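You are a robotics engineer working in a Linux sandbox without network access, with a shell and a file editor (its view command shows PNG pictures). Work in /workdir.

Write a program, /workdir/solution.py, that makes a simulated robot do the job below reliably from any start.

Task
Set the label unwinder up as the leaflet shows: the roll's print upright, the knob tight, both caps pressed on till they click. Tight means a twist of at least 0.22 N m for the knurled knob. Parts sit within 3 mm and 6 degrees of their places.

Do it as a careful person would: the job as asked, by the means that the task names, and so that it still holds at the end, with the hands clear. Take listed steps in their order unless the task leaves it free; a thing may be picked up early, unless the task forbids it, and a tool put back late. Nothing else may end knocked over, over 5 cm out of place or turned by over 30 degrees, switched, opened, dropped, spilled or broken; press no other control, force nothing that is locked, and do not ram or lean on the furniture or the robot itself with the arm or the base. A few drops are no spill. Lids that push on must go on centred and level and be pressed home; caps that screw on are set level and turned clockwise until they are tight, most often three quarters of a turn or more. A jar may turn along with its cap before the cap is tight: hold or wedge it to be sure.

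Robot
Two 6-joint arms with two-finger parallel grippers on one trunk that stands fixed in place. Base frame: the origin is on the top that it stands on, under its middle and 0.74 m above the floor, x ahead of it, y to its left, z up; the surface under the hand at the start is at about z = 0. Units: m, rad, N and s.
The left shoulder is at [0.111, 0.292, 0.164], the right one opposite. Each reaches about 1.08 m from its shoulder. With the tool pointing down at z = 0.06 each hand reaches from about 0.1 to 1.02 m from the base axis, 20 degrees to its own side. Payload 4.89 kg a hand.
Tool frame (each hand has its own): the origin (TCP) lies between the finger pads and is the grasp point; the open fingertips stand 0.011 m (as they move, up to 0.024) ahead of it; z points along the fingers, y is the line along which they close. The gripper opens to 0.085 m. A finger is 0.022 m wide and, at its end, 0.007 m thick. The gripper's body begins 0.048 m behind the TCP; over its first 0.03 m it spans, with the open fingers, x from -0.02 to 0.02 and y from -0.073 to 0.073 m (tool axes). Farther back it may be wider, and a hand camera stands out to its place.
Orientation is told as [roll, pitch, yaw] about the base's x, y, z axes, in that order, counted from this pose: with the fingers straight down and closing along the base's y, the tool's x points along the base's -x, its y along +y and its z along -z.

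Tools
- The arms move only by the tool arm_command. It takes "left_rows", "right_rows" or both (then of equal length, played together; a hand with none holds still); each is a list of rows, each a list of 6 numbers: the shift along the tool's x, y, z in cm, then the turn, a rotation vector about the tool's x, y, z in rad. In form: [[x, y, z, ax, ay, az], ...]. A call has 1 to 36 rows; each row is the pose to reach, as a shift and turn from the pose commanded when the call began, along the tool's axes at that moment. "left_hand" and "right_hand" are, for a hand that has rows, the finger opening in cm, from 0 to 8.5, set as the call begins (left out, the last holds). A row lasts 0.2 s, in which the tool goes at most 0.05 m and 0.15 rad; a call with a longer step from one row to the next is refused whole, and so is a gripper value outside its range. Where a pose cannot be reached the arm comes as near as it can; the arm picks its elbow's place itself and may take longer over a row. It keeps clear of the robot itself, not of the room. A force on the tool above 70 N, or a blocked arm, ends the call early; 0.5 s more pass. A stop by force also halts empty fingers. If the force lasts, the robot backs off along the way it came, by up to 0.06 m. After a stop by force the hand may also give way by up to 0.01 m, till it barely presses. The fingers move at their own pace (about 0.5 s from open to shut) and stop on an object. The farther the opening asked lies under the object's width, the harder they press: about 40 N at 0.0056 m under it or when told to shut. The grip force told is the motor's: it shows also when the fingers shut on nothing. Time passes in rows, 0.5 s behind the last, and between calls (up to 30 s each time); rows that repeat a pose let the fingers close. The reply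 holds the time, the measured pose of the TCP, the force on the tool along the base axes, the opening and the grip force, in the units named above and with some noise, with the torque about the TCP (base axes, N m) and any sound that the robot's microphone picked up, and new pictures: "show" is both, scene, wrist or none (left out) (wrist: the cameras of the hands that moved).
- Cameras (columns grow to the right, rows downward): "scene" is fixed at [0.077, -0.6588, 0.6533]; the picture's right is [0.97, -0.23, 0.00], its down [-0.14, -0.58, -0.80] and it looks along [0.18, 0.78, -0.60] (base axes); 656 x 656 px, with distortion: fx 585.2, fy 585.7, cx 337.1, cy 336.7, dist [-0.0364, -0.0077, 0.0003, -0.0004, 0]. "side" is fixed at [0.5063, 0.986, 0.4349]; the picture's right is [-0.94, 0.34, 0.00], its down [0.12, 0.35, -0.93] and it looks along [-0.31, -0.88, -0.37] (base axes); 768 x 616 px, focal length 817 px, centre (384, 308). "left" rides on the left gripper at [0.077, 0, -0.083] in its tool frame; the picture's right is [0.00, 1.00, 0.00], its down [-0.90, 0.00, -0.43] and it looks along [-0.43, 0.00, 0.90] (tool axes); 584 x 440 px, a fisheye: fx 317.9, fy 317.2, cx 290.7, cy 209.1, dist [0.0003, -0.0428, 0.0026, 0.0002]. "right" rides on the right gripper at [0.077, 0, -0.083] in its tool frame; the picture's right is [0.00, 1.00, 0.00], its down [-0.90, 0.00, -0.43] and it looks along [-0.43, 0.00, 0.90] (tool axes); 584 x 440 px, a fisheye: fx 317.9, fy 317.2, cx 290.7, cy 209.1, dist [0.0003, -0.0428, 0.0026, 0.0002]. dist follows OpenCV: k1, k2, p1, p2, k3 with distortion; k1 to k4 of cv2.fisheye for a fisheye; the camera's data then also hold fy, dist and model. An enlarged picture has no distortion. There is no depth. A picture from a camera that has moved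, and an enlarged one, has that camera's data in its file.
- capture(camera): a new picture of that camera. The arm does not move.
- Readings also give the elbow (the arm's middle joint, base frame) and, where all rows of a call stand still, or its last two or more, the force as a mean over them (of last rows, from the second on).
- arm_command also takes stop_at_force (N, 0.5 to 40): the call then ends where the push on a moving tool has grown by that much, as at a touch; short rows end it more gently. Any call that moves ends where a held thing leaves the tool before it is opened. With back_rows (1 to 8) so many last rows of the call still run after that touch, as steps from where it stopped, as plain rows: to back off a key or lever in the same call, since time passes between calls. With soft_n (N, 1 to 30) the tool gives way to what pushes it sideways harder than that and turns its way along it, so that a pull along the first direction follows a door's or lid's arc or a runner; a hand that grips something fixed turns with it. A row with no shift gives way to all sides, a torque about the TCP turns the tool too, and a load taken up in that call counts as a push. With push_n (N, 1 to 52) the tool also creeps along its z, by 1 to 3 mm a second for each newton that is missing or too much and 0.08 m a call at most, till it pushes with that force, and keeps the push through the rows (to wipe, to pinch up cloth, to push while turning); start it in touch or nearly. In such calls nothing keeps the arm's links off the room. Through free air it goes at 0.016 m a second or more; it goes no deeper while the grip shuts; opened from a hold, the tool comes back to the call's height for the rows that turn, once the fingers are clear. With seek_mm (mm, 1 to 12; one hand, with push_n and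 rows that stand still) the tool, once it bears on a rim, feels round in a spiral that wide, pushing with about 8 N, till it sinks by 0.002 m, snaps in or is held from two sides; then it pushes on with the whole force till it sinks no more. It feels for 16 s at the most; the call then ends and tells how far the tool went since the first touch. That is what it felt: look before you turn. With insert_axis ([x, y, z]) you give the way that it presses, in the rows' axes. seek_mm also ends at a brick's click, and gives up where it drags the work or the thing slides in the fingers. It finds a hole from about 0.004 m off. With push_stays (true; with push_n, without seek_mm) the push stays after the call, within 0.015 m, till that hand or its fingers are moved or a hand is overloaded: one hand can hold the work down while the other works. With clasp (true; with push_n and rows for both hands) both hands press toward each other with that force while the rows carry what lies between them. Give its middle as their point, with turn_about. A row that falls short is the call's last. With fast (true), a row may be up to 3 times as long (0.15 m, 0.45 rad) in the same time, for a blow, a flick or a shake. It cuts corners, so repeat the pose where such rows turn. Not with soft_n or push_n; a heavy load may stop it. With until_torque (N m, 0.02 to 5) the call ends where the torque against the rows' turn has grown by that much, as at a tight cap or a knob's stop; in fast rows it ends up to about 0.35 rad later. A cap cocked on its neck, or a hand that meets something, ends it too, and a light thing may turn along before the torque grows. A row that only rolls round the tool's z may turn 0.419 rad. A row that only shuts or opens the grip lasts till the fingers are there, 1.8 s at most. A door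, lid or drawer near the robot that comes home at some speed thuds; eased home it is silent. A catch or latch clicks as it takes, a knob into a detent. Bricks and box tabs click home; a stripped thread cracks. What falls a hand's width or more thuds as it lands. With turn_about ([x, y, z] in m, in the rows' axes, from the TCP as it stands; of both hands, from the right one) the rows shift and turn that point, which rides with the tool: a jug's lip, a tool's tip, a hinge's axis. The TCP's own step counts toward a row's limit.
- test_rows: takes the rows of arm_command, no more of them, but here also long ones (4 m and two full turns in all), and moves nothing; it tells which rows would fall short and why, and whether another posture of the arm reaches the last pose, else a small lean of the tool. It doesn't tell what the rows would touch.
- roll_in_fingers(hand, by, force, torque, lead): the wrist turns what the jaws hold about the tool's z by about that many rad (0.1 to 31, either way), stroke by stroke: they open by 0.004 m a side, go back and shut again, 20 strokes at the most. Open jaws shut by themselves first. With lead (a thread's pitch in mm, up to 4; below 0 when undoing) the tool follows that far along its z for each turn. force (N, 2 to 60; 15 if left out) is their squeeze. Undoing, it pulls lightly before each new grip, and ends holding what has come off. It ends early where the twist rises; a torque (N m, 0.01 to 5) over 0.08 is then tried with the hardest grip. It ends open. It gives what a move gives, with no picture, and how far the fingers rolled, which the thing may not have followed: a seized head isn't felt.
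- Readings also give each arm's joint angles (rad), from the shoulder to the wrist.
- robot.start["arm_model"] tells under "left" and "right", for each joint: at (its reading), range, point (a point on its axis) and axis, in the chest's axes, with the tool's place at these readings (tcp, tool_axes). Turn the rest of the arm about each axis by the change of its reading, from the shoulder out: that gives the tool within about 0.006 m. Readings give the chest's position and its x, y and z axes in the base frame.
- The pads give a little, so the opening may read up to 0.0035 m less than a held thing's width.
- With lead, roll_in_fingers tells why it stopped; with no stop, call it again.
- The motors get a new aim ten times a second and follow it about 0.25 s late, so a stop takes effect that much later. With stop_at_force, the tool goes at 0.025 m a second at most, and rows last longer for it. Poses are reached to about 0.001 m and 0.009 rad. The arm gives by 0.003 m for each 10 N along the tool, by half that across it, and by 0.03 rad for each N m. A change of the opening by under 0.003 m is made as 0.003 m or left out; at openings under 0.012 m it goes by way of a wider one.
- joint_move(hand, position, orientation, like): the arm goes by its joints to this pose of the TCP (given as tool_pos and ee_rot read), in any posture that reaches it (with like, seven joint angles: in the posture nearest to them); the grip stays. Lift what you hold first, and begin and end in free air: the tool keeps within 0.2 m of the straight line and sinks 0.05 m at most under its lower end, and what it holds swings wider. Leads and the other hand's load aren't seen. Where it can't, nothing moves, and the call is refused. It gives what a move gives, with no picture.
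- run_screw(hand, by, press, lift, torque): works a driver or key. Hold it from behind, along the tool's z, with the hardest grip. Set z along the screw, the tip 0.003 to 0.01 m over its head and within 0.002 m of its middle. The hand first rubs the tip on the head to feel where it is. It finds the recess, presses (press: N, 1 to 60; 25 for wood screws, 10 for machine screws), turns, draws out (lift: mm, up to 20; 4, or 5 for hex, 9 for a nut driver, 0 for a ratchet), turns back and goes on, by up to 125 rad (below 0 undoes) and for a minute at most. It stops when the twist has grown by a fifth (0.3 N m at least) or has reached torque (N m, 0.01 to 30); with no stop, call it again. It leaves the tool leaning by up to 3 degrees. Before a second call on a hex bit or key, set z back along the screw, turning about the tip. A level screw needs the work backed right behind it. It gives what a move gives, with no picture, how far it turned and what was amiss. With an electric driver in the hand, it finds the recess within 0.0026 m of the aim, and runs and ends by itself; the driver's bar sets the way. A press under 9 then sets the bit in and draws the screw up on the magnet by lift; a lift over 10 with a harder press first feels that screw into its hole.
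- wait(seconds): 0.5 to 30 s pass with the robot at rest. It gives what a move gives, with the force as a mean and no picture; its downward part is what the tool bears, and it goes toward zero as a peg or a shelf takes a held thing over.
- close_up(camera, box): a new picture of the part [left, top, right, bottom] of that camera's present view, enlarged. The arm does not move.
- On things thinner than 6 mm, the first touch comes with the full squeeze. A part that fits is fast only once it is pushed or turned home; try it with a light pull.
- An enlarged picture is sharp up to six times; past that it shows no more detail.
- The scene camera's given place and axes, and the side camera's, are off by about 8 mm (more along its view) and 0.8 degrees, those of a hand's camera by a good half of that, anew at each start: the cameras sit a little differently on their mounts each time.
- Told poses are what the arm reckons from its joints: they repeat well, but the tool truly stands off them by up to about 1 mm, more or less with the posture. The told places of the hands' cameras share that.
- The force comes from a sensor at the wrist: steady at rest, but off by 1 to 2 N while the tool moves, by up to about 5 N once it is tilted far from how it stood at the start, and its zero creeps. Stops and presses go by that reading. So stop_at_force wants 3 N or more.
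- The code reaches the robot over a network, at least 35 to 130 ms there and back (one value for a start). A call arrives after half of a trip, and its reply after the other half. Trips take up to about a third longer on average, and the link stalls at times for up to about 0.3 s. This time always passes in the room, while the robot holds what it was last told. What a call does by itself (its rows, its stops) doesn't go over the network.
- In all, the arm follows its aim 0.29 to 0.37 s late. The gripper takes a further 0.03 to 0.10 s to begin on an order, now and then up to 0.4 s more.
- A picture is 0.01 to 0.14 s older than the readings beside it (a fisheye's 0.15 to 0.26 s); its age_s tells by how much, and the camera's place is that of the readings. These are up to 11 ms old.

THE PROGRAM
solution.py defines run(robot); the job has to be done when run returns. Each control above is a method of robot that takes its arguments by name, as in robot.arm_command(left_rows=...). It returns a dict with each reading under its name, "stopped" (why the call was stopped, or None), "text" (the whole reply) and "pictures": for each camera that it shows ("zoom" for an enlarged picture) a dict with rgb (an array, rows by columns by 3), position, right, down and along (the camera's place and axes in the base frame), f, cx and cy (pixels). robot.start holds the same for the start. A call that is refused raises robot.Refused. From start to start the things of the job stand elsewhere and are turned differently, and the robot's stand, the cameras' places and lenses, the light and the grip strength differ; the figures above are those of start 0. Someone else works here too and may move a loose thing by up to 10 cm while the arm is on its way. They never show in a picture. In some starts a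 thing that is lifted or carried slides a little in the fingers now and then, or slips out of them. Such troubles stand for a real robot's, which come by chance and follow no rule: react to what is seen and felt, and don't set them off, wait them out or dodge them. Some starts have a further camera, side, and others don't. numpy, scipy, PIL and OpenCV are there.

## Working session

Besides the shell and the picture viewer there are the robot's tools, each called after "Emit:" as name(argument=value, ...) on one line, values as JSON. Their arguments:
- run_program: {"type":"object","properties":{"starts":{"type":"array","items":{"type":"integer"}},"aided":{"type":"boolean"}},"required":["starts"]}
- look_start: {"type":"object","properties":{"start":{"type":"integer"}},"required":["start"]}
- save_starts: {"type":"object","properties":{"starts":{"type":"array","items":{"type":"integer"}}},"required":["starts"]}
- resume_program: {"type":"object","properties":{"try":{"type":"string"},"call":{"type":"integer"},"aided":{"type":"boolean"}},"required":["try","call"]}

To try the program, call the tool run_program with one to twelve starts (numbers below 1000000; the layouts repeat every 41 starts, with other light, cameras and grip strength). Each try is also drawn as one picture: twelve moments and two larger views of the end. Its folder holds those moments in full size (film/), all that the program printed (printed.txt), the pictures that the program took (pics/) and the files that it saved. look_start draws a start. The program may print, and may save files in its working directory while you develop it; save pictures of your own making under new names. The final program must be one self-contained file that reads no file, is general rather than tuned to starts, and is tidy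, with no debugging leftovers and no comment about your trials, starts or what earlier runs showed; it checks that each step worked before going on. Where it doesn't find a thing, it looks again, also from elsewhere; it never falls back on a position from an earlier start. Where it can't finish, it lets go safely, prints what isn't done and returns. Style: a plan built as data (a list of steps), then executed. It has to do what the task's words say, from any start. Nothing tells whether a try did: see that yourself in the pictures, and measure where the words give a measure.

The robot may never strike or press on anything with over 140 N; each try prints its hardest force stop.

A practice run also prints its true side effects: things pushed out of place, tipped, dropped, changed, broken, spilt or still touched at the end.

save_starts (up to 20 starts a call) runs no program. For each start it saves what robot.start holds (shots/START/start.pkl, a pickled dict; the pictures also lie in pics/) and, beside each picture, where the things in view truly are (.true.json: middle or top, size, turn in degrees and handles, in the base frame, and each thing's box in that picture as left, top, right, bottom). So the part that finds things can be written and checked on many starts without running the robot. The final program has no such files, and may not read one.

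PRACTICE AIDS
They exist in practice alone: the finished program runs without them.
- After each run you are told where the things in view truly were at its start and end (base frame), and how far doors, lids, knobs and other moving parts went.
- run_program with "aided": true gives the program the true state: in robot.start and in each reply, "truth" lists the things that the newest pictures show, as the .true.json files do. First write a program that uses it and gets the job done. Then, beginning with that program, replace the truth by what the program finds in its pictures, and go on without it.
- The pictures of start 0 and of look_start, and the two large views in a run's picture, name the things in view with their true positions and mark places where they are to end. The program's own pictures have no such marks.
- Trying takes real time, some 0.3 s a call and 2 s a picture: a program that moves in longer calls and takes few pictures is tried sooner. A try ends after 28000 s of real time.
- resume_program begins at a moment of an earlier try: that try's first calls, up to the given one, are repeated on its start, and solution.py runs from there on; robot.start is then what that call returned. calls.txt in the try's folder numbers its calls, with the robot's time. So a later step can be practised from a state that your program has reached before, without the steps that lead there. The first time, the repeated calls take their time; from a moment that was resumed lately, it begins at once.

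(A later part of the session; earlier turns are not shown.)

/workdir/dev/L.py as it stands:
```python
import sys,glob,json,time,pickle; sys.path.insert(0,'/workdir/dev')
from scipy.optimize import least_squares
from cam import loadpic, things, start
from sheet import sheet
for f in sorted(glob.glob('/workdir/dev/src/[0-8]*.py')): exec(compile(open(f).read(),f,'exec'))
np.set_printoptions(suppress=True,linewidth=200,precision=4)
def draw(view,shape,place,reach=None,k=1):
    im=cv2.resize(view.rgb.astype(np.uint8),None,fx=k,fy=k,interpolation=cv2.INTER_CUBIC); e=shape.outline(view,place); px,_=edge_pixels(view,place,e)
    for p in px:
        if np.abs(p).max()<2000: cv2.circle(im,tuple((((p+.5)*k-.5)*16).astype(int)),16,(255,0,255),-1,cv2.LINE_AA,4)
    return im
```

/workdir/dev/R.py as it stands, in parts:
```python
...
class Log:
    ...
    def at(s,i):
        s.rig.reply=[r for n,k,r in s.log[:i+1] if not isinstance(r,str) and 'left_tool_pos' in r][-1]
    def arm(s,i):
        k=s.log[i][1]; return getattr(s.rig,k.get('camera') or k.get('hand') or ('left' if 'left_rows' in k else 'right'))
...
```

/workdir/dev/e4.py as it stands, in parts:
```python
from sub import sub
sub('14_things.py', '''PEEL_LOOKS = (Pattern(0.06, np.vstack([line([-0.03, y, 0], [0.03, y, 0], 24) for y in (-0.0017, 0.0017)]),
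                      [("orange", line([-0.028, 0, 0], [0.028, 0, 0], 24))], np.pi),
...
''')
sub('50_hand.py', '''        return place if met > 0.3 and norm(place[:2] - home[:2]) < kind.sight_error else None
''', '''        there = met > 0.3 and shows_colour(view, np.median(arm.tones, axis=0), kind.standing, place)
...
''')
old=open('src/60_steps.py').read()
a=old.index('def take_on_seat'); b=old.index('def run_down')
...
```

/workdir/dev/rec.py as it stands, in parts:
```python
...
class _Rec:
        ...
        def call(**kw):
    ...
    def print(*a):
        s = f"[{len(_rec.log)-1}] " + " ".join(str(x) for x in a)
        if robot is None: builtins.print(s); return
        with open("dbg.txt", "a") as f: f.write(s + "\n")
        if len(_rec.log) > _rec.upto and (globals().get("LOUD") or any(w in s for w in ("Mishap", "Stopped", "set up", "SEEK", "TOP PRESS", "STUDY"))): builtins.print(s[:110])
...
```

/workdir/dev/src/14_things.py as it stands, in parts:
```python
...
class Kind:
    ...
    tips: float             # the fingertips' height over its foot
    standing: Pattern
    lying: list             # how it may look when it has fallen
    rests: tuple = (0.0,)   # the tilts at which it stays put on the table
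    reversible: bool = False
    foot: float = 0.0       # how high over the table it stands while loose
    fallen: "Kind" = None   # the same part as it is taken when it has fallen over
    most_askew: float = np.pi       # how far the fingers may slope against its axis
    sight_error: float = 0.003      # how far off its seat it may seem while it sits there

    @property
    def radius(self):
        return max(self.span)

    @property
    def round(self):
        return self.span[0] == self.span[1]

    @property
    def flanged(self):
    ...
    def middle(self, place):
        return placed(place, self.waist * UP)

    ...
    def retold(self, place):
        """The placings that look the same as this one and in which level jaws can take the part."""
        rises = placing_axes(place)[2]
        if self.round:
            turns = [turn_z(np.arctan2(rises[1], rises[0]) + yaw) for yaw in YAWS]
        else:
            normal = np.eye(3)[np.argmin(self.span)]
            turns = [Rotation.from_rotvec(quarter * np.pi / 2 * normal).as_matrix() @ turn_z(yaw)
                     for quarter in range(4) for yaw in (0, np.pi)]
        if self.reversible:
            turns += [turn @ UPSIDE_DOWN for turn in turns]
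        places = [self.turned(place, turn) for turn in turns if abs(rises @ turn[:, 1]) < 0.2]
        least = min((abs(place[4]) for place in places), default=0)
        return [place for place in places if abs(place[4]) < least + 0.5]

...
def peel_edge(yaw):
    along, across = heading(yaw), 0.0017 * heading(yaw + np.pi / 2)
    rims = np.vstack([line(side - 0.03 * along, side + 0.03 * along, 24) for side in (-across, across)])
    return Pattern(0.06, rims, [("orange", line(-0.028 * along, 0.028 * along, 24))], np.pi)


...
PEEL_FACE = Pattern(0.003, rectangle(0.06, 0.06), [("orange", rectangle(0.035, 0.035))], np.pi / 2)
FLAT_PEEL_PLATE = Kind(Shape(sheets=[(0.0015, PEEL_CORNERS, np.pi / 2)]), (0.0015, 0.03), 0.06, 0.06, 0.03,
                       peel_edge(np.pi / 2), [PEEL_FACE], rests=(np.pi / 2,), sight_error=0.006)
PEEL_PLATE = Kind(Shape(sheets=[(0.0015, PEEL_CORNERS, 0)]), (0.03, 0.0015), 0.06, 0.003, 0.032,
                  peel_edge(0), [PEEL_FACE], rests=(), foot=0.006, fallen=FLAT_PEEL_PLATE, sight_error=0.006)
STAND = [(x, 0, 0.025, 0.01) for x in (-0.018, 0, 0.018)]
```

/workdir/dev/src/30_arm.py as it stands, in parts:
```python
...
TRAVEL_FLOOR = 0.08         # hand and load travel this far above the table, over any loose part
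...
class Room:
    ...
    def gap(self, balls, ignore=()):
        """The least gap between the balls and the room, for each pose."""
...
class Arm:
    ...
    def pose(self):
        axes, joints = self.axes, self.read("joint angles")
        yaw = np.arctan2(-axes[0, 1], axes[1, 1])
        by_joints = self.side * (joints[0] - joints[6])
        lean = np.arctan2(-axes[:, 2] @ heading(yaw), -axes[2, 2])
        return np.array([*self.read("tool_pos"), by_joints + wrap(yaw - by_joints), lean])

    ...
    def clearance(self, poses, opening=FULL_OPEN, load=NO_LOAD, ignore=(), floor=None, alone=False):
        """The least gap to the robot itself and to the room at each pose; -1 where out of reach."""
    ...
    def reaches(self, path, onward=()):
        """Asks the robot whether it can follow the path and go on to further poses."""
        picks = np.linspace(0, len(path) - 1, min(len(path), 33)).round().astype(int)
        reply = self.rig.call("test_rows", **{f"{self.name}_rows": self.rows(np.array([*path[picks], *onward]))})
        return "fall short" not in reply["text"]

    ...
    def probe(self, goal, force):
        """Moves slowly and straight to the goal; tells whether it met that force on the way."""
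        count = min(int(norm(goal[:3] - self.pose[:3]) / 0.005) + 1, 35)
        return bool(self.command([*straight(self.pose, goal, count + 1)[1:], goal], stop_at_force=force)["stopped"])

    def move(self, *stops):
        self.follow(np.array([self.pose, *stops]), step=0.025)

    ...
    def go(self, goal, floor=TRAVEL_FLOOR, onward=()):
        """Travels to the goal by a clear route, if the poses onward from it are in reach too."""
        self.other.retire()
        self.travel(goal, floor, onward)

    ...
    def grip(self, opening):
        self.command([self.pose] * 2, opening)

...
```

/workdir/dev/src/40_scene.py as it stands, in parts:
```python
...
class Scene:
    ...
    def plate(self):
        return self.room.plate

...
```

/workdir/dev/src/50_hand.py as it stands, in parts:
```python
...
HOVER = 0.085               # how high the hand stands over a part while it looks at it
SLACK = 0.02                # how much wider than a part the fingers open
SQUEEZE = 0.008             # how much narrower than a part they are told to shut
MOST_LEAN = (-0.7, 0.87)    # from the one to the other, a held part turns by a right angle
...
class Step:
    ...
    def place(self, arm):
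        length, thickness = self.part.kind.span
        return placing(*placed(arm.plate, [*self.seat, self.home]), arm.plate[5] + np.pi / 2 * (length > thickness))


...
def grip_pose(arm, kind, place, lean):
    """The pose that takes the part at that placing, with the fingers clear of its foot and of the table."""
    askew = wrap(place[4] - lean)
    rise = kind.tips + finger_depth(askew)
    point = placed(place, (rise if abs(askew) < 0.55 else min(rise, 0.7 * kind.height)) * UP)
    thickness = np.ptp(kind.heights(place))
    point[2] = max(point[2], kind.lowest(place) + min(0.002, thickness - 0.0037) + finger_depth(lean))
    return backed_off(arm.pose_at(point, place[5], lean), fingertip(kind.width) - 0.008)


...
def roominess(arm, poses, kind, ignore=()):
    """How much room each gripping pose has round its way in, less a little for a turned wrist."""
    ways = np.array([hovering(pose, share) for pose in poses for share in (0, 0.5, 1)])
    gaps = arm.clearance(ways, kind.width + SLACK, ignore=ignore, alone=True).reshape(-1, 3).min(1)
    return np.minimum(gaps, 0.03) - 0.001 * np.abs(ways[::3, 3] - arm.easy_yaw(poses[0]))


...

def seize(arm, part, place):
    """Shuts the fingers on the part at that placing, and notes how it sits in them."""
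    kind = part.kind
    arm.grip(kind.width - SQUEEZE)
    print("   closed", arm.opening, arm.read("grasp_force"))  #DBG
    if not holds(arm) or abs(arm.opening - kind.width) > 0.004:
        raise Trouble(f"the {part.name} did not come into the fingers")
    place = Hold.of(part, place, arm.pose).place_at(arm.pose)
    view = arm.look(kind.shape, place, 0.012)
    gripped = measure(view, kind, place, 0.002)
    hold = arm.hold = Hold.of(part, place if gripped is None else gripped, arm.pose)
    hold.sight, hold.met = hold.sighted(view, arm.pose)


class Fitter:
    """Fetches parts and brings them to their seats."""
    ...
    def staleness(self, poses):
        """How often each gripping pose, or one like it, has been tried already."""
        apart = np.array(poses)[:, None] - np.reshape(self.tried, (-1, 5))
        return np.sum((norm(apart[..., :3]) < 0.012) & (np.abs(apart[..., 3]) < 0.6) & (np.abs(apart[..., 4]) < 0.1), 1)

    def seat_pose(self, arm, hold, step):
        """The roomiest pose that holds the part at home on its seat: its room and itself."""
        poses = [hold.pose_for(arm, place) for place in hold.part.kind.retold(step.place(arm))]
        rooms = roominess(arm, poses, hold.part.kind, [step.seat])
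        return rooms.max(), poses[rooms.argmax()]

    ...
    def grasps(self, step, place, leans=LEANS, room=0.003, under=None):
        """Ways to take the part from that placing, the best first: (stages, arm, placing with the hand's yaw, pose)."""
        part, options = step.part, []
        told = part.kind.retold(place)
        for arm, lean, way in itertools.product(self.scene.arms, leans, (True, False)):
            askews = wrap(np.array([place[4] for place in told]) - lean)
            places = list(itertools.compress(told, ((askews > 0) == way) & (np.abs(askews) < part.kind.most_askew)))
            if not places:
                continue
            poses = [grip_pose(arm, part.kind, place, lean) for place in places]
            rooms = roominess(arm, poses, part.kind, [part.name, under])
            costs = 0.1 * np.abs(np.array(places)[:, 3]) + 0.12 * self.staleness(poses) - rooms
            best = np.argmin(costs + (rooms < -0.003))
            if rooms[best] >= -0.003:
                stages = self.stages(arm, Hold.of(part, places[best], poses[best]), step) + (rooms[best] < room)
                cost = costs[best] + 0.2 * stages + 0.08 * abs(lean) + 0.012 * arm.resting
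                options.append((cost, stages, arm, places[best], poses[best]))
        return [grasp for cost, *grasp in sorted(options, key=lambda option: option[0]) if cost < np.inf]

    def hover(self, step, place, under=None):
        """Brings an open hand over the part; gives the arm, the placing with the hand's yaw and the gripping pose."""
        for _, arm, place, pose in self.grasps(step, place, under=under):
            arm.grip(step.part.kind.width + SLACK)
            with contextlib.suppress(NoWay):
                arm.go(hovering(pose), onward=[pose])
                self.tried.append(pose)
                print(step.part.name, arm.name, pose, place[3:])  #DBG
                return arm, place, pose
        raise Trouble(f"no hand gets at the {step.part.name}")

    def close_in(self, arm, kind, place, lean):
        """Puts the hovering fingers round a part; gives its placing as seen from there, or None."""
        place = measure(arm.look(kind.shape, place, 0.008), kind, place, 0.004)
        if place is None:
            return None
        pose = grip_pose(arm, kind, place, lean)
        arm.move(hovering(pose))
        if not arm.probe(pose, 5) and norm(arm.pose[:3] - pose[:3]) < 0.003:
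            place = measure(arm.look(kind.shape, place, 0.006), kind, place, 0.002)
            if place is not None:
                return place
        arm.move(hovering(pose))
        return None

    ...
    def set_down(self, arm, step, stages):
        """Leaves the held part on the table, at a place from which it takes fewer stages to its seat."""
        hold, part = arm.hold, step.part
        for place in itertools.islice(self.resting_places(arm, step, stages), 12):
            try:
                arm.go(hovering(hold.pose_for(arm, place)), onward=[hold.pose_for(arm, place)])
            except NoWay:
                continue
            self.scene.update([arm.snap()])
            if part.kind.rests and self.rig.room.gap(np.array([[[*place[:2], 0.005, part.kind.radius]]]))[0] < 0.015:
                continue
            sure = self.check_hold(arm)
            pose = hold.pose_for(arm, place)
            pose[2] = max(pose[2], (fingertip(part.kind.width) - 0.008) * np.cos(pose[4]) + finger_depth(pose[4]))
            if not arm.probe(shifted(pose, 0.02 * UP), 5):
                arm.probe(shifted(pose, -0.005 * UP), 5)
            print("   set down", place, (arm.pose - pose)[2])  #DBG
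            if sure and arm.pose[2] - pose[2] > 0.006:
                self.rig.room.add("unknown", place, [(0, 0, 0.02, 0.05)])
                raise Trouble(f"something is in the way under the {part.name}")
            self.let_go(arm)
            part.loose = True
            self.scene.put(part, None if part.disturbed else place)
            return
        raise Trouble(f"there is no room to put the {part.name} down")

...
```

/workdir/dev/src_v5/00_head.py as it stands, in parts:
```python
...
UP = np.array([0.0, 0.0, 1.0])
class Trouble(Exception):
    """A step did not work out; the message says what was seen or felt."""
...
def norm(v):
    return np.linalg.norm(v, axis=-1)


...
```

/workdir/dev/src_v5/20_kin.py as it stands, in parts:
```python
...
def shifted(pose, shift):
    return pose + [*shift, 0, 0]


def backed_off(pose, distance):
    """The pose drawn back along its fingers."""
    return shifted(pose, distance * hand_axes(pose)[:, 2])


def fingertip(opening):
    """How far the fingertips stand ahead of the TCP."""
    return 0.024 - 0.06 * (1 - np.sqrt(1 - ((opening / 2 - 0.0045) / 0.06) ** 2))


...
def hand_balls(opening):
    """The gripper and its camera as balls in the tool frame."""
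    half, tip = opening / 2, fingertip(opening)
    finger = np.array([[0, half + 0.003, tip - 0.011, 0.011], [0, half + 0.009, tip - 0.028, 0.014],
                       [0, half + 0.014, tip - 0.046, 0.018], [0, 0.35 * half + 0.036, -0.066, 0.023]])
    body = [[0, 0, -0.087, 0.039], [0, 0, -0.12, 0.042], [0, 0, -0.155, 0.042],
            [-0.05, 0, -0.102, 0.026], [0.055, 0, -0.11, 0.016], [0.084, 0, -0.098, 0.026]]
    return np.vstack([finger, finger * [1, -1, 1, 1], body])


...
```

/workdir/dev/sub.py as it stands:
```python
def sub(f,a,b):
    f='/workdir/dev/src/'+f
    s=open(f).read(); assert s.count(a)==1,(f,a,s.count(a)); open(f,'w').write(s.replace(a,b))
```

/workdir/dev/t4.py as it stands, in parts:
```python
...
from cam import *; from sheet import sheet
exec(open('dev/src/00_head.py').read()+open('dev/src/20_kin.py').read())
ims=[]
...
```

View /workdir/dev/o.png

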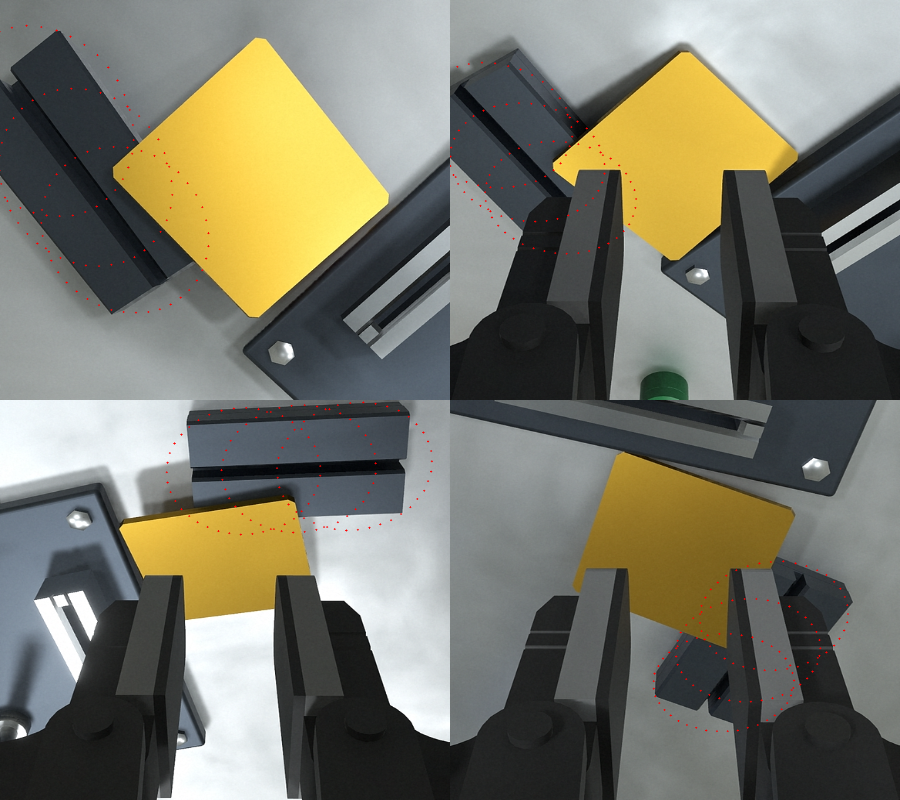

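```bash
cd /workdir/dev; python3 - <<'E'
from R import *
G=Log('035_start141')
for i in range(333,376):
    n,k,r=G.log[i]
    if n=='test_rows': print(i,n,r['text'][:230].replace('\n',' ') if not isinstance(r,str) else r)
    else:
        G.at(i); print(i,n,G.arm(i).pose.round(3))
E
grep CAL ../runs/035_start141/dbg.txt
```

```text
333 arm_command [ 0.363 -0.025  0.029  0.098  0.   ]
334 close_up [ 0.363 -0.025  0.029  0.098  0.   ]
335 arm_command [ 0.362 -0.024  0.112  0.096  0.   ]
336 test_rows every row is in reach
337 arm_command [ 0.432 -0.038  0.104 -0.269  0.003]
338 capture [ 0.432 -0.038  0.104 -0.269  0.003]
339 test_rows every row is in reach
340 arm_command [ 0.43  -0.041  0.104 -0.52  -0.003]
341 capture [ 0.43  -0.041  0.104 -0.52  -0.003]
342 test_rows every row is in reach
343 arm_command [ 0.408 -0.038  0.104 -2.881 -0.002]
344 capture [ 0.408 -0.038  0.104 -2.881 -0.002]
345 test_rows every row is in reach
346 arm_command [ 0.409 -0.036  0.105 -3.142 -0.002]
347 capture [ 0.409 -0.036  0.105 -3.142 -0.002]
348 test_rows every row is in reach
349 arm_command [ 0.421 -0.018  0.104 -1.379 -0.005]
350 arm_command [ 0.431 -0.002  0.104  0.255  0.002]
351 capture [ 0.431 -0.002  0.104  0.255  0.002]
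352 test_rows every row is in reach
353 arm_command [ 0.42  -0.005  0.104 -1.363 -0.003]
354 arm_command [ 0.409 -0.008  0.104 -2.878  0.   ]
355 capture [ 0.409 -0.008  0.104 -2.878  0.   ]
356 test_rows every row is in reach
357 arm_command [ 0.409 -0.006  0.104 -3.145 -0.002]
358 capture [ 0.409 -0.006  0.104 -3.145 -0.002]
359 test_rows every row is in reach
360 arm_command [ 0.421 -0.038  0.104 -1.649  0.001]
361 arm_command [ 0.431 -0.068  0.104 -0.262 -0.002]
362 capture [ 0.431 -0.068  0.104 -0.262 -0.002]
363 test_rows every row is in reach
364 arm_command [ 0.43  -0.071  0.105 -0.522  0.003]
365 capture [ 0.43  -0.071  0.105 -0.522  0.003]
366 test_rows every row is in reach
367 arm_command [ 0.409 -0.068  0.104 -2.878  0.   ]
368 capture [ 0.409 -0.068  0.104 -2.878  0.   ]
369 test_rows every row is in reach
370 arm_command [ 0.408 -0.065  0.104 -3.14  -0.002]
371 capture [ 0.408 -0.065  0.104 -3.14  -0.002]
372 test_rows every row is in reach
373 arm_command [ 0.43   0.019  0.104 -0.526 -0.005]
374 capture [ 0.43   0.019  0.104 -0.526 -0.005]
375 arm_command [ 0.43   0.019  0.134 -0.527 -0.   ]
[54] CAL left 4 [ 0.2851  0.0547 -1.5726] [-0.0043 -0.0018 -0.0047  0.0018 -0.0066  0.0062] 0.77
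[71] CAL right 4 [ 0.2856  0.0549 -1.5699] [ 0.0032 -0.0006 -0.006  -0.0041  0.0036 -0.0024] 0.71
```

```bash
cd /workdir/dev; cp -r src src_v6; cat > e5.py <<'E'
from sub import sub
sub('20_kin.py','''    finger = np.array([[0, half + 0.003, tip - 0.011, 0.011], [0, half + 0.009, tip - 0.028, 0.014],
''','''    finger = np.array([*[[x, half + 0.003, tip - 0.003, 0.0035] for x in (-0.008, 0.008)],
                       [0, half + 0.003, tip - 0.011, 0.011], [0, half + 0.009, tip - 0.028, 0.014],
''')
sub('14_things.py','STAND = [(x, 0, 0.025, 0.01) for x in (-0.018, 0, 0.018)]','STAND = [(x, y, 0.012, 0.009) for x in np.linspace(-0.026, 0.026, 5) for y in (-0.01, 0.01)]')
sub('14_things.py','< least + 0.5]','< least + 1]')
sub('14_things.py','''    sight_error: float = 0.003      # how far off its seat it may seem while it sits there
''','''    sight_error: float = 0.003      # how far off its seat it may seem while it sits there
    slack: float = 0.02             # how much wider than it the fingers open
    leeway: float = 0.003           # how far short of their gripping pose the fingers may be held up
''')
sub('14_things.py','''                       peel_edge(np.pi / 2), [PEEL_FACE], rests=(np.pi / 2,), sight_error=0.006)''',
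'''                       peel_edge(np.pi / 2), [PEEL_FACE], rests=(np.pi / 2,), sight_error=0.006, slack=0.008,
                       leeway=0.009)''')
sub('50_hand.py','''SLACK = 0.02                # how much wider than a part the fingers open
''','')
sub('50_hand.py','min(0.002, thickness - 0.0037)','min(0.002, thickness - 0.0025)')
sub('50_hand.py','arm.clearance(ways, kind.width + SLACK,','arm.clearance(ways, kind.width + kind.slack,')
sub('50_hand.py','arm.grip(step.part.kind.width + SLACK)','arm.grip(step.part.kind.width + step.part.kind.slack)')
sub('60_steps.py','arm.grip(step.part.kind.width + SLACK)','arm.grip(step.part.kind.width + step.part.kind.slack)')
sub('50_hand.py','''            costs = 0.1 * np.abs(np.array(places)[:, 3]) + 0.12 * self.staleness(poses) - rooms
            best = np.argmin(costs + (rooms < -0.003))
            if rooms[best] >= -0.003:
''','''            costs = 0.1 * np.abs(np.array(places)[:, 3]) + 0.12 * self.staleness(poses) - np.minimum(rooms, 40 * rooms)
            best = np.argmin(costs + (rooms < -part.kind.leeway))
            if rooms[best] >= -part.kind.leeway:
''')
sub('50_hand.py','''def seize(arm, part, place):''','''def reach_round(arm, kind, pose):
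    """Brings the open fingers to their gripping pose; tells whether they got there.

    Fingertips come forward as they shut, so round a flat part they first feel for what it lies on.
    """
    if kind is FLAT_PEEL_PLATE:
        arm.probe(backed_off(pose, -0.006), 4)
        arm.move(backed_off(arm.pose, fingertip(kind.width) - fingertip(arm.opening) + 0.001))
        print("   reach", ((arm.pose - pose)[:3] * 1000).round(1))  #DBG
    elif arm.probe(pose, 5):
        return False
    return norm(arm.pose[:3] - pose[:3]) < kind.leeway


def seize(arm, part, place):''')
sub('50_hand.py','if not arm.probe(pose, 5) and norm(arm.pose[:3] - pose[:3]) < 0.003:','if reach_round(arm, kind, pose):')
sub('50_hand.py','''            if part.kind.rests and self.rig.room.gap(np.array([[[*place[:2], 0.005, part.kind.radius]]]))[0] < 0.015:
''','''            ball = np.array([[[*part.kind.middle(place)[:2], 0.005, part.kind.radius]]])
            if part.kind.rests and self.rig.room.gap(ball)[0] < 0.015:
''')
E
python3 e5.py; grep -n SLACK src/*.py
cat > peel_tail.py <<'E'

# ---- dev only: drop the peel plate on its way
_present, _n = Fitter.present, [0]
def _drop_present(self, arm, step):
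    if _n[0] < 3 and "peel" in step.part.name:
        _n[0] += 1
        rng = np.random.default_rng(int(abs(self.scene.plate[1]) * 1e6) + _n[0])
        _, home = self.seat_pose(arm, arm.hold, step)
        goal = shifted(home, (TRAVEL_FLOOR + 0.005 - step.home) * UP)
        share = rng.uniform(0.05, 0.4) if _n[0] == 1 else rng.uniform(0.5, 1)
        arm.go(arm.pose + share * (goal - arm.pose))
        arm.grip(step.part.kind.width + 0.02)
        reply = arm.rig.call("wait", seconds=1.5)
        print("SEEK fell", round(share, 2), [(t["centre"], t["tilt"]) for t in reply["truth"] if "peel" in t["name"]])
        raise Trouble("staged drop")
    _present(self, arm, step)
Fitter.present = _drop_present
ATTEMPTS = 8
E
cat src/90_run.py peel_tail.py > exp_peel.py; ./build.sh dev/exp_peel.py; cat rec.py | head -60
```

```text
# ---- dev only
import pickle, os, time, traceback, builtins
np.set_printoptions(suppress=True, linewidth=200, precision=4)
def _pack(r):
    r = dict(r)
    if r.get("pictures"):
        r["pictures"] = {k: {**v, "rgb": cv2.imencode(".png", np.asarray(v["rgb"]), [16, 1])[1]} for k, v in r["pictures"].items()}
    return r
def _unpack(r):
    r = dict(r)
    if r.get("pictures"):
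        r["pictures"] = {k: {**v, "rgb": cv2.imdecode(v["rgb"], 1)} for k, v in r["pictures"].items()}
    return r
class _Done(BaseException): pass
class _Rec:
    def __init__(self, robot, replay=None, upto=None):
        self.robot, self.Refused = robot, (robot.Refused if robot else type("Refused", (Exception,), {}))
        self.old = pickle.load(open(replay, "rb")) if replay else None
        self.upto = (upto if upto is not None else len(self.old) - 1) if replay else 0
        self.start = _unpack(self.old[0][2]) if replay else robot.start
        self.log = [("start", {}, _pack(self.start))]
    def __getattr__(self, name):
        def call(**kw):
            n = len(self.log)
            if n <= self.upto:
                oname, okw, r = self.old[n]
                if oname != name:
                    print("REPLAY MISMATCH", n, oname, name); raise _Done()
                self.log.append(self.old[n])
                if isinstance(r, str): raise self.Refused(r)
                return _unpack(r)
            if self.robot is None: raise _Done()
            try: r = getattr(self.robot, name)(**kw)
            except self.Refused as e:
                self.log.append((name, kw, str(e))); raise
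            self.log.append((name, kw, _pack(r)))
            return r
        return call
_run = run
def run(robot, replay=globals().get("REPLAY"), upto=globals().get("UPTO")):
    global _rec, print
    _rec = _Rec(robot, replay, upto)
    def print(*a):
        s = f"[{len(_rec.log)-1}] " + " ".join(str(x) for x in a)
        if robot is None: builtins.print(s); return
        with open("dbg.txt", "a") as f: f.write(s + "\n")
        if len(_rec.log) > _rec.upto and (globals().get("LOUD") or any(w in s for w in ("Mishap", "Stopped", "set up", "SEEK", "TOP PRESS", "STUDY"))): builtins.print(s[:110])
    try: _run(_rec)
    except _Done: pass
    except Exception: builtins.print(traceback.format_exc()[-1500:])
    finally:
        if robot is not None: pickle.dump(_rec.log, open("log.pkl", "wb"))
```

Emit:
run_program(starts=[138,139,140,141,40,142], aided=true)

```text
start 138: the program ran to its end; ended at 1668 s after 797 calls; force stops 0; side effects: none; picture: runs/036_start138/film.png
truly, at the start (base frame, m): hub flange middle [0.362, 0.55, 0.025], turned 34.0 degrees; basil label roll middle [0.24, 0.597, 0.023], turned -22.0 degrees; cover flange middle [0.173, 0.73, 0.009], turned -154.0 degrees; guide roller middle [0.286, 0.024, 0.025], turned -79.0 degrees; guide roller middle [0.128, 0.231, 0.025], turned -11.0 degrees; peel plate middle [0.348, 0.102, 0.036], turned -102.0 degrees; knurled knob middle [0.278, 0.743, 0.009], turned 159.0 degrees; retaining cap middle [0.14, 0.314, 0.008], turned -2.0 degrees; retaining cap middle [0.407, 0.226, 0.008], turned -150.0 degrees; plate stand middle [0.348, 0.102, 0.008], turned -102.0 degrees; thumb nut middle [0.385, -0.165, 0.009], turned -90.0 degrees; thick roller middle [0.26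, -0.092, 0.03], turned -90.0 degrees; leaflet middle [0.576, 0.344, 0.133], turned -89.0 degrees; thinnest roller middle [0.26, -0.15, 0.03], turned -90.0 degrees; thumb nut middle [0.385, -0.245, 0.009], turned -90.0 degrees; roller rack middle [0.26, -0.18, 0.017], turned -90.0 degrees
truly, at the end (base frame, m): hub flange middle [0.285, 0.37, 0.041], turned -26.0 degrees; basil label roll middle [0.285, 0.37, 0.042], turned -97.0 degrees; cover flange middle [0.285, 0.371, 0.075], turned 85.0 degrees; guide roller middle [0.325, 0.275, 0.041], turned -6.0 degrees; guide roller middle [0.25, 0.245, 0.041], turned 28.0 degrees; peel plate middle [0.294, 0.248, 0.012], turned 153.0 degrees; knurled knob middle [0.285, 0.37, 0.092], turned 28.0 degrees; retaining cap middle [0.325, 0.275, 0.075], turned -17.0 degrees; retaining cap middle [0.25, 0.245, 0.075], turned -106.0 degrees
[294] SEEK fell 0.07 [([0.397, 0.129, 0.01], 106)]
[294] Mishap: staged drop.
[320]    STUDY peel plate 4 [0.3971 0.1284 0.0101] [-0.2789  1.5752  4.6065] 0.86
[340] SEEK fell 0.92 [([0.296, 0.243, 0.012], 90)]
[340] Mishap: staged drop.
[370]    STUDY peel plate 4 [0.2963 0.2435 0.012 ] [0.0025 1.5729 1.1308] 0.74
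[408]    STUDY peel plate 4 [0.296  0.2425 0.012 ] [-0.0008  1.5757  4.2743] 0.73
[419] Mishap: the right arm was stopped on its way: stopped in row 4 (right hand): the held thing left the too
[449]    STUDY peel plate 4 [0.2925 0.2434 0.0122] [-0.0065  1.5719  4.3033] 0.69
[481]    STUDY peel plate 4 [0.2925 0.2433 0.012 ] [0.0031 1.5679 1.1623] 0.68
[513]    STUDY peel plate 4 [0.2925 0.2435 0.012 ] [-0.0042  1.5737  2.7324] 0.69
[529] Mishap: the left arm was stopped on its way: stopped in row 4 (left hand): the held thing left the tool;
[559]    STUDY peel plate 4 [0.2942 0.2474 0.0119] [ 0.0005  1.5752 -0.4104] 0.68
[582] Mishap: the right arm was stopped on its way: stopped in row 4 (right hand): the held thing left the too
[612]    STUDY peel plate 4 [0.2916 0.2453 0.012 ] [ 0.0005  1.578  -0.3483] 0.69
[644]    STUDY peel plate 4 [0.2916 0.2452 0.0119] [0.0031 1.5722 5.9344] 0.63
[660] Mishap: the left arm was stopped on its way: stopped in row 4 (left hand): the held thing left the tool;
[690]    STUDY peel plate 4 [0.294  0.2474 0.012 ] [0.0022 1.5732 4.2766] 0.69
[713] Mishap: the right arm was stopped on its way: stopped in row 4 (right hand): the held thing left the too
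[743]    STUDY peel plate 4 [0.2942 0.2439 0.0117] [0.0037 1.5718 5.8831] 0.72
[775]    STUDY peel plate 4 [0.2942 0.244  0.0117] [0.0083 1.5743 5.8827] 0.61
[791] Mishap: the left arm was stopped on its way: stopped in row 4 (left hand): the held thing left the tool;
[791] Stopped: the peel plate could not be fitted. Not done: peel plate.

start 139: the program ran to its end; ended at 973 s after 439 calls; force stops 0; side effects: none; picture: runs/036_start139/film.png
truly, at the start (base frame, m): hub flange middle [0.168, 0.034, 0.025], turned -160.0 degrees; basil label roll middle [0.127, 0.224, 0.023], turned 53.0 degrees; cover flange middle [0.315, 0.282, 0.009], turned -21.0 degrees; guide roller middle [0.216, -0.193, 0.025], turned 105.0 degrees; guide roller middle [0.461, -0.23, 0.025], turned -57.0 degrees; peel plate middle [0.456, -0.068, 0.036], turned -107.0 degrees; knurled knob middle [0.486, 0.323, 0.009], turned -121.0 degrees; retaining cap middle [0.422, 0.07, 0.008], turned -108.0 degrees; retaining cap middle [0.258, -0.241, 0.008], turned -86.0 degrees; leaflet middle [0.632, 0.16, 0.133], turned -90.0 degrees; plate stand middle [0.456, -0.068, 0.008], turned -107.0 degrees; thick roller middle [0.31, -0.342, 0.03], turned -90.0 degrees; thumb nut middle [0.435, -0.415, 0.009], turned -90.0 degrees
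truly, at the end (base frame, m): hub flange middle [0.335, 0.12, 0.041], turned -175.0 degrees; basil label roll middle [0.334, 0.119, 0.042], turned 38.0 degrees; cover flange middle [0.334, 0.12, 0.075], turned -21.0 degrees; guide roller middle [0.375, 0.025, 0.041], turned 60.0 degrees; guide roller middle [0.3, -0.005, 0.041], turned 19.0 degrees; peel plate middle [0.335, -0.057, 0.04], turned 0.0 degrees; knurled knob middle [0.335, 0.12, 0.092], turned -92.0 degrees; retaining cap middle [0.375, 0.025, 0.075], turned -138.0 degrees; retaining cap middle [0.3, -0.005, 0.075], turned -56.0 degrees
[255] SEEK fell 0.1 [([0.444, -0.068, 0.045], 0)]
[255] Mishap: staged drop.
[281]    STUDY peel plate 4 [ 0.4439 -0.0683  0.0449] [-0.002  -0.0005  1.4582] 0.88
[295] SEEK fell 0.68 [([0.316, -0.158, 0.002], 90)]
[295] Mishap: staged drop.
[325]    STUDY peel plate 4 [ 0.3161 -0.1588  0.0016] [-0.0004  1.5755  0.8943] 0.97
[340] SEEK fell 0.6 [([0.249, -0.065, 0.009], 90)]
[340] Mishap: staged drop.
[370]    STUDY peel plate 4 [ 0.2491 -0.0657  0.0094] [0.2594 1.5686 5.0758] 0.88
[414]    STUDY peel plate 4 [ 0.2116 -0.0965  0.0017] [0.0028 1.5713 2.8785] 0.92
[435] The label unwinder is set up.

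start 140: the program ran to its end; ended at 1324 s after 622 calls; force stops 0; side effects: none; picture: runs/036_start140/film.png
truly, at the start (base frame, m): hub flange middle [0.16, 0.088, 0.025], turned -113.0 degrees; basil label roll middle [0.227, 0.28, 0.023], turned 126.0 degrees; cover flange middle [0.46, 0.28, 0.009], turned -92.0 degrees; guide roller middle [0.181, -0.053, 0.025], turned 105.0 degrees; guide roller middle [0.333, -0.177, 0.025], turned -57.0 degrees; peel plate middle [0.397, -0.135, 0.036], turned -79.0 degrees; knurled knob middle [0.312, 0.394, 0.009], turned -40.0 degrees; retaining cap middle [0.331, -0.126, 0.008], turned -20.0 degrees; retaining cap middle [0.245, -0.135, 0.008], turned -19.0 degrees; leaflet middle [0.575, -0.049, 0.133], turned -79.0 degrees; plate stand middle [0.397, -0.135, 0.008], turned -79.0 degrees
truly, at the end (base frame, m): 
[101] Mishap: the right arm was stopped on its way: stopped in row 6 (right hand): the held thing left the too
[127]    STUDY label roll 4 [0.2293 0.2779 0.0231] [ 0.0037  0.0037 -2.058 ] 0.74
[224]    STUDY white roller 4 [ 0.2865 -0.1542  0.0252] [-0.0011 -0.0036  0.0125] 0.82
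[318] SEEK fell 0.08 [([0.41, -0.217, 0.03], 90)]
[318] Mishap: staged drop.
[344]    STUDY peel plate 4 [ 0.4108 -0.2183  0.0302] [0.0014 0.0016 3.3141] 0.89
[359] SEEK fell 0.76 [([0.261, -0.033, 0.011], 96)]
[359] Mishap: staged drop.
[389]    STUDY peel plate 4 [ 0.2623 -0.0331  0.0108] [0.1067 1.7806 3.6379] 0.74
[398] Mishap: the peel plate did not come into the fingers.
[424]    STUDY peel plate 4 [ 0.2589 -0.029   0.0105] [-0.1956  1.6715  2.0453] 0.81
[434] Mishap: the peel plate did not come into the fingers.
[461]    STUDY peel plate 4 [ 0.2587 -0.0241  0.0102] [0.0925 1.7723 3.5652] 0.73
[478] SEEK fell 0.85 [([0.261, -0.031, 0.011], 104)]
[478] Mishap: staged drop.
[508]    STUDY peel plate 4 [ 0.2619 -0.0318  0.0108] [0.0593 1.8238 3.365 ] 0.64
[551]    STUDY peel plate 4 [ 0.2107 -0.0356  0.0013] [0.0024 1.5752 5.2426] 0.88
[570] Mishap: the peel plate does not go on.
[573] Mishap: the right arm was stopped on its way: stopped in row 11 (right hand): the held thing left the to
[599]    STUDY peel plate 4 [ 0.2078 -0.0474  0.0016] [0.0008 1.5714 4.9989] 0.95
[618] The label unwinder is set up.

start 141: the program ran to its end; ended at 1241 s after 583 calls; force stops 0; side effects: none; picture: runs/036_start141/film.png
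truly, at the start (base frame, m): hub flange middle [0.14, 0.09, 0.025], turned -120.0 degrees; basil label roll middle [0.313, 0.432, 0.023], turned -165.0 degrees; cover flange middle [0.398, 0.267, 0.009], turned -103.0 degrees; guide roller middle [0.296, -0.141, 0.025], turned -87.0 degrees; guide roller middle [0.385, -0.005, 0.025], turned -137.0 degrees; peel plate middle [0.309, -0.233, 0.036], turned -106.0 degrees; knurled knob middle [0.12, 0.285, 0.009], turned 111.0 degrees; retaining cap middle [0.405, 0.151, 0.008], turned -156.0 degrees; retaining cap middle [0.397, -0.113, 0.008], turned -57.0 degrees; leaflet middle [0.576, 0.073, 0.133], turned -91.0 degrees
truly, at the end (base frame, m): hub flange middle [0.286, 0.12, 0.041], turned -150.0 degrees; basil label roll middle [0.286, 0.12, 0.042], turned 180.0 degrees; cover flange middle [0.286, 0.12, 0.075], turned -103.0 degrees; guide roller middle [0.326, 0.025, 0.041], turned -87.0 degrees; guide roller middle [0.25, -0.005, 0.041], turned -61.0 degrees; peel plate middle [0.285, -0.057, 0.04], turned -90.0 degrees; knurled knob middle [0.285, 0.12, 0.092], turned 70.0 degrees; retaining cap middle [0.25, -0.005, 0.075], turned 84.0 degrees; retaining cap middle [0.325, 0.025, 0.075], turned 19.0 degrees
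[246] SEEK fell 0.3 [([0.302, -0.182, 0.03], 0)]
[246] Mishap: staged drop.
[272]    STUDY peel plate 4 [ 0.3022 -0.1815  0.0303] [-0.0075 -0.0021  0.9099] 0.7
[286] SEEK fell 0.92 [([0.266, -0.113, 0.007], 98)]
[286] Mishap: staged drop.
[316]    STUDY peel plate 4 [ 0.2658 -0.1127  0.0067] [-0.1275  1.5187  2.7644] 0.86
[330] Mishap: the peel plate did not come into the fingers.
[356]    STUDY peel plate 4 [ 0.2631 -0.1156  0.0073] [-0.1272  1.5194  2.7498] 0.9
[366] Mishap: the peel plate did not come into the fingers.
[392]    STUDY peel plate 4 [ 0.2602 -0.12    0.0018] [-0.003   1.5713  4.3138] 0.95
[407] SEEK fell 0.6 [([0.372, -0.054, 0.009], 95)]
[407] Mishap: staged drop.
[437]    STUDY peel plate 4 [ 0.3715 -0.0546  0.0092] [0.0794 1.7528 0.6126] 0.82
[451] Mishap: the peel plate did not come into the fingers.
[477]    STUDY peel plate 4 [ 0.3758 -0.0507  0.0087] [-0.1349  1.6708  5.3399] 0.83
[486] Mishap: the peel plate did not come into the fingers.
[512]    STUDY peel plate 4 [ 0.3789 -0.0461  0.0083] [0.0965 1.6978 0.6432] 0.85
[555]    STUDY peel plate 4 [ 0.4196 -0.0055  0.0021] [-0.0013  1.5752  4.7302] 0.81
[579] The label unwinder is set up.

start 40: the program ran to its end; ended at 1184 s after 572 calls; force stops 0; side effects: none; picture: runs/036_start40/film.png
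truly, at the start (base frame, m): hub flange middle [0.16, 0.209, 0.025], turned 153.0 degrees; basil label roll middle [0.339, 0.42, 0.023], turned -114.0 degrees; cover flange middle [0.457, 0.015, 0.009], turned 98.0 degrees; guide roller middle [0.476, -0.302, 0.025], turned 57.0 degrees; guide roller middle [0.421, -0.22, 0.025], turned -145.0 degrees; peel plate middle [0.336, -0.188, 0.036], turned -86.0 degrees; knurled knob middle [0.407, 0.2, 0.009], turned 162.0 degrees; retaining cap middle [0.086, -0.032, 0.008], turned 37.0 degrees; retaining cap middle [0.472, -0.113, 0.008], turned 1.0 degrees; leaflet middle [0.625, 0.03, 0.133], turned -90.0 degrees; plate stand middle [0.336, -0.188, 0.008], turned -86.0 degrees
truly, at the end (base frame, m): hub flange middle [0.335, 0.071, 0.041], turned 138.0 degrees; basil label roll middle [0.335, 0.07, 0.042], turned -116.0 degrees; cover flange middle [0.336, 0.07, 0.075], turned 143.0 degrees; guide roller middle [0.375, -0.025, 0.041], turned 12.0 degrees; guide roller middle [0.301, -0.055, 0.041], turned -70.0 degrees; peel plate middle [0.352, -0.108, 0.028], turned -6.0 degrees; knurled knob middle [0.335, 0.07, 0.092], turned 132.0 degrees; retaining cap middle [0.375, -0.025, 0.075], turned -7.0 degrees; retaining cap middle [0.3, -0.055, 0.075], turned 16.0 degrees
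[265] SEEK fell 0.33 [([0.372, -0.174, 0.011], 93)]
[265] Mishap: staged drop.
[295]    STUDY peel plate 4 [ 0.3718 -0.1746  0.0116] [-0.2895  1.5201  4.6265] 0.88
[338]    STUDY peel plate 4 [ 0.4203 -0.2065  0.0019] [0.0006 1.5713 4.7085] 0.96
[353] SEEK fell 0.84 [([0.352, -0.108, 0.028], 90)]
[353] Mishap: staged drop.
[384]    STUDY peel plate 4 [ 0.3549 -0.0851  0.0277] [0.0084 1.5749 6.1734] 0.3
[398]    STUDY peel plate 4 [ 0.3481 -0.1371  0.0208] [0.0507 0.4439 1.3098] 0.18
[412]    STUDY peel plate 4 [ 0.3538 -0.0944  0.0277] [0.0046 1.5663 1.4624] 0.37
[465]    STUDY peel plate 4 [ 0.3547 -0.0835  0.0285] [-0.0331  1.5691  3.0369] 0.23
[479]    STUDY peel plate 4 [ 0.3547 -0.0834  0.0281] [-0.0004  1.5981  4.6056] 0.24
[493]    STUDY peel plate 4 [ 0.341  -0.1358  0.029 ] [ 0.1556 -0.0531  1.512 ] 0.16
[540]    STUDY peel plate 4 [ 0.3563 -0.0748  0.0282] [-0.038   1.5643  3.0211] 0.2
[554]    STUDY peel plate 4 [ 0.3417 -0.1397  0.036 ] [-0.0246  0.3052  4.6809] 0.22
[568]    STUDY peel plate 4 [ 0.3573 -0.0819  0.0428] [0.1162 0.2557 1.3931] 0.25
[568] Mishap: the peel plate is not to be seen.
[568] Stopped: the peel plate could not be fitted. Not done: peel plate.

start 142: the program ran to its end; ended at 1287 s after 593 calls; force stops 0; side effects: none; picture: runs/036_start142/film.png
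truly, at the start (base frame, m): hub flange middle [0.197, 0.238, 0.025], turned 104.0 degrees; basil label roll middle [0.281, 0.407, 0.023], turned -80.0 degrees; cover flange middle [0.372, 0.267, 0.009], turned -170.0 degrees; guide roller middle [0.095, -0.109, 0.025], turned -149.0 degrees; guide roller middle [0.255, -0.18, 0.025], turned -171.0 degrees; peel plate middle [0.41, -0.22, 0.036], turned -90.0 degrees; knurled knob middle [0.05, 0.204, 0.009], turned -105.0 degrees; retaining cap middle [0.137, -0.026, 0.008], turned -116.0 degrees; retaining cap middle [0.407, -0.025, 0.008], turned 62.0 degrees; leaflet middle [0.55, 0.1, 0.133], turned -89.0 degrees; plate stand middle [0.41, -0.22, 0.008], turned -90.0 degrees
truly, at the end (base frame, m): hub flange middle [0.285, 0.07, 0.041], turned 89.0 degrees; basil label roll middle [0.286, 0.07, 0.042], turned -94.0 degrees; cover flange middle [0.286, 0.07, 0.075], turned -170.0 degrees; guide roller middle [0.324, -0.025, 0.041], turned 106.0 degrees; guide roller middle [0.25, -0.055, 0.041], turned -116.0 degrees; peel plate middle [0.285, -0.107, 0.04], turned 90.0 degrees; knurled knob middle [0.285, 0.07, 0.092], turned -157.0 degrees; retaining cap middle [0.325, -0.025, 0.075], turned -70.0 degrees; retaining cap middle [0.25, -0.055, 0.075], turned 92.0 degrees
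[155] Mishap: the knob does not come tight.
[261] SEEK fell 0.37 [([0.336, -0.168, 0.007], 85)]
[261] Mishap: staged drop.
[287]    STUDY peel plate 4 [ 0.3363 -0.168   0.0069] [-0.0876  1.4776  2.338 ] 0.94
[341]    STUDY peel plate 4 [ 0.3304 -0.2052  0.0019] [-0.0017  1.5708  2.8813] 0.98
[361] SEEK fell 0.61 [([0.207, -0.113, 0.01], 90)]
[361] Mishap: staged drop.
[391]    STUDY peel plate 4 [ 0.2076 -0.1126  0.0102] [-0.2915  1.5696  1.5376] 0.92
[435]    STUDY peel plate 4 [ 0.1501 -0.1157  0.0017] [0.0003 1.5733 4.1883] 0.93
[452] SEEK fell 0.91 [([0.071, -0.046, 0.002], 90)]
[452] Mishap: staged drop.
[481]    STUDY peel plate 4 [ 0.0709 -0.0458  0.0018] [0.0093 1.5709 4.0176] 0.8
[526]    STUDY peel plate 4 [ 0.1502 -0.1148  0.0019] [0.0019 1.5707 3.9311] 0.91
[570]    STUDY peel plate 4 [ 0.1204 -0.1753  0.0015] [-0.0003  1.5719  4.4476] 0.94
[589] The label unwinder is set up.
```

```bash
cd /workdir/dev; grep -h "reach\|closed\|peel plate [lr]\|Mishap" ../runs/036_start141/dbg.txt | sed -n '/\[286\]/,$p' | cut -c1-130; grep -h "reach\|closed\|peel plate [lr]\|Mishap\|hold\|lower" ../runs/036_start140/dbg.txt | sed -n '/\[359\]/,$p' | cut -c1-130; sed -n '/knob [lr]/,/white/p' ../runs/036_start142/dbg.txt | cut -c1-200
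```

```text
[286] Mishap: staged drop.
[291] peel plate right [ 0.2855 -0.0572  0.0659  0.      0.    ] [0. 0. 0.]
[324] peel plate left [ 0.2843 -0.12    0.0221 -0.3772  0.87  ] [ 0.1275  1.6229 -0.3772]
[328]    reach [ 2.2 -1.1  2.8]
[330]    closed 0.0524 0.8
[330] Mishap: the peel plate did not come into the fingers.
[360] peel plate left [ 0.2815 -0.1231  0.0226 -0.3918  0.87  ] [ 0.1272  1.6222 -0.3918]
[364]    reach [ 2.2 -1.1  1.3]
[366]    closed 0.0515 0.1
[366] Mishap: the peel plate did not come into the fingers.
[395] peel plate left [ 0.2774 -0.1272  0.0216 -3.5401 -0.7   ] [ 0.     -1.5708  2.743 ]
[399]    reach [ 0.  -0.6  0.3]
[401]    closed 0.0599 27.7
[407] Mishap: staged drop.
[412] peel plate left [ 0.2851 -0.0573  0.0583 -1.5722  0.    ] [ 0.      0.     -1.5722]
[445] peel plate right [ 0.383  -0.0707  0.0222 -0.9436  0.87  ] [-0.1814  1.6515 -0.9436]
[449]    reach [ 1.  -0.9  0.8]
[451]    closed 0.0501 2.2
[451] Mishap: the peel plate did not come into the fingers.
[480] peel plate right [ 0.3873 -0.0668  0.0224 -0.9432  0.87  ] [-0.1349  1.6708 -0.9432]
[484]    reach [ 1.9 -2.7  3.6]
[486]    closed 0.0521 0.8
[486] Mishap: the peel plate did not come into the fingers.
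[515] peel plate right [ 0.3923 -0.0359  0.0235  0.6432  0.5   ] [0.0965 1.6978 0.6432]
[519]    reach [-1.3  0.1  0.3]
[521]    closed 0.0599 27.0
[563] peel plate left [ 0.4193  0.0132  0.0216 -1.553  -0.7   ] [ 0.     -1.5708 -1.553 ]
[567]    reach [-0.1 -0.4  0.4]
[569]    closed 0.0599 27.5
[359] Mishap: staged drop.
[364] peel plate right [ 0.3359 -0.0577  0.0583  1.5713  0.    ] [0.     0.     1.5713]
[392] peel plate right [ 0.2477 -0.0413  0.0233  0.4963 -0.5   ] [-0.1067 -1.7806  0.4963]
[396]    reach [-3.9 -1.8  7. ]
[398]    closed 0.0524 0.1
[398] Mishap: the peel plate did not come into the fingers.
[428] peel plate right [ 0.2414 -0.0379  0.0225  3.5964  0.87  ] [ 0.0988  1.7673 -2.6868]
[432]    reach [-3.9 -2.1  4. ]
[434]    closed 0.0524 0.1
[434] Mishap: the peel plate did not come into the fingers.
[466] peel plate right [ 0.2409 -0.0324  0.0222  3.5652  0.87  ] [ 0.0925  1.7723 -2.7179]
[470]    reach [-3.2 -1.7  3.2]
[472]    closed 0.06 20.8
[478] Mishap: staged drop.
[483] peel plate right [ 0.3359 -0.0577  0.0583  1.5713  0.    ] [0.     0.     1.5713]
[511] peel plate right [ 0.2458 -0.0357  0.0234  0.2234 -0.5   ] [-0.0593 -1.8238  0.2234]
[515]    reach [-0.2  0.2  2.1]
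[517]    closed 0.06 20.3
[523]    hold [-0.3  0.   0.2] 0.1 0.1 [0.98 0.96] 
[554] peel plate right [ 0.2013 -0.0196  0.0216 -1.0406 -0.7   ] [ 0.     -1.5708 -1.0406]
[558]    reach [-0.   0.1  1.2]
[560]    closed 0.06 20.2
[565]    hold [ 2.2 -0.   2.4] 0.0 4.6 [1.   0.53] 
[567]    lower False -3.4 None
[568]    hold [ 8.2 -0.   1.1] 0.4 11.0 [1.   0.55] 
[569]    lower False -4.4 None
[570]    hold [ 9.7  0.  -1.8] 1.5 11.7 [1.   0.67] SLID
[570] Mishap: the peel plate does not go on.
[573] Mishap: the right arm was stopped on its way: stopped in row 11 (right hand): the held thing left the tool; the commanded po
[602] peel plate right [ 0.2025 -0.0295  0.0216 -1.2843 -0.7   ] [ 0.     -1.5708 -1.2843]
[606]    reach [0.2 1.4 0.6]
[608]    closed 0.06 20.3
[613]    hold [-1.5  0.   0.8] 0.6 0.7 [0.99 0.99] 
[615]    lower True -0.7 None
[132] knob right [0.0509 0.2033 0.0258 1.309  0.    ] [0.    0.    1.309]
[134]    measure [0.0506 0.204  1.309 ] 0.71
[137]    measure [0.0505 0.2035 1.309 ] 0.72
[138]    closed 0.034 29.3
[139]    measure [0.0504 0.2039 1.316 ] 0.65
[143]    hold [ 0.3  0.  -0.2] -0.0 0.1 [0.64 0.66] 
[145]    lower True -0.2 None
[146]    roll 18.326 None 3.2 2.9
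[148]    roll 15.708 None 0.0 0.8
[150]    roll 3.91 the twist at the wrist rose to the torque asked for 0 -1.0
[153]    twist None -0.18498799999000015 [0.16 0.07 0.49]
[155] Mishap: the knob does not come tight.
[158] knob right [0.2852 0.0696 0.1098 0.7858 0.    ] [0.     0.     0.7858]
[159]    at seat [ 0.2  0.3 -0.3 -6.2  5.7  0. ] 0.74
[160]    at seat [ 0.3  0.2 -0.1  1.4  0.7  0. ] 0.7
[162]    closed 0.034 35.3
[163]    measure [0.2855 0.0699 0.79  ] 0.73
[164]    roll 0.0 the twist at the wrist rose to the torque asked for 0.0 -0.8
[167]    twist stopped in row 3 (right hand): the torque grew by the amount asked; the commanded pose is now the measured one -0.017997999996666403 [ 0.28  0.26 -0.34]
[170]    at seat [ -0.6  -0.    0.6 -26.5  10.3   0. ] 0.66
[173] white roller right [ 0.2535 -0.1807  0.0434  1.0472  0.    ] [0.     0.     1.0472]
```

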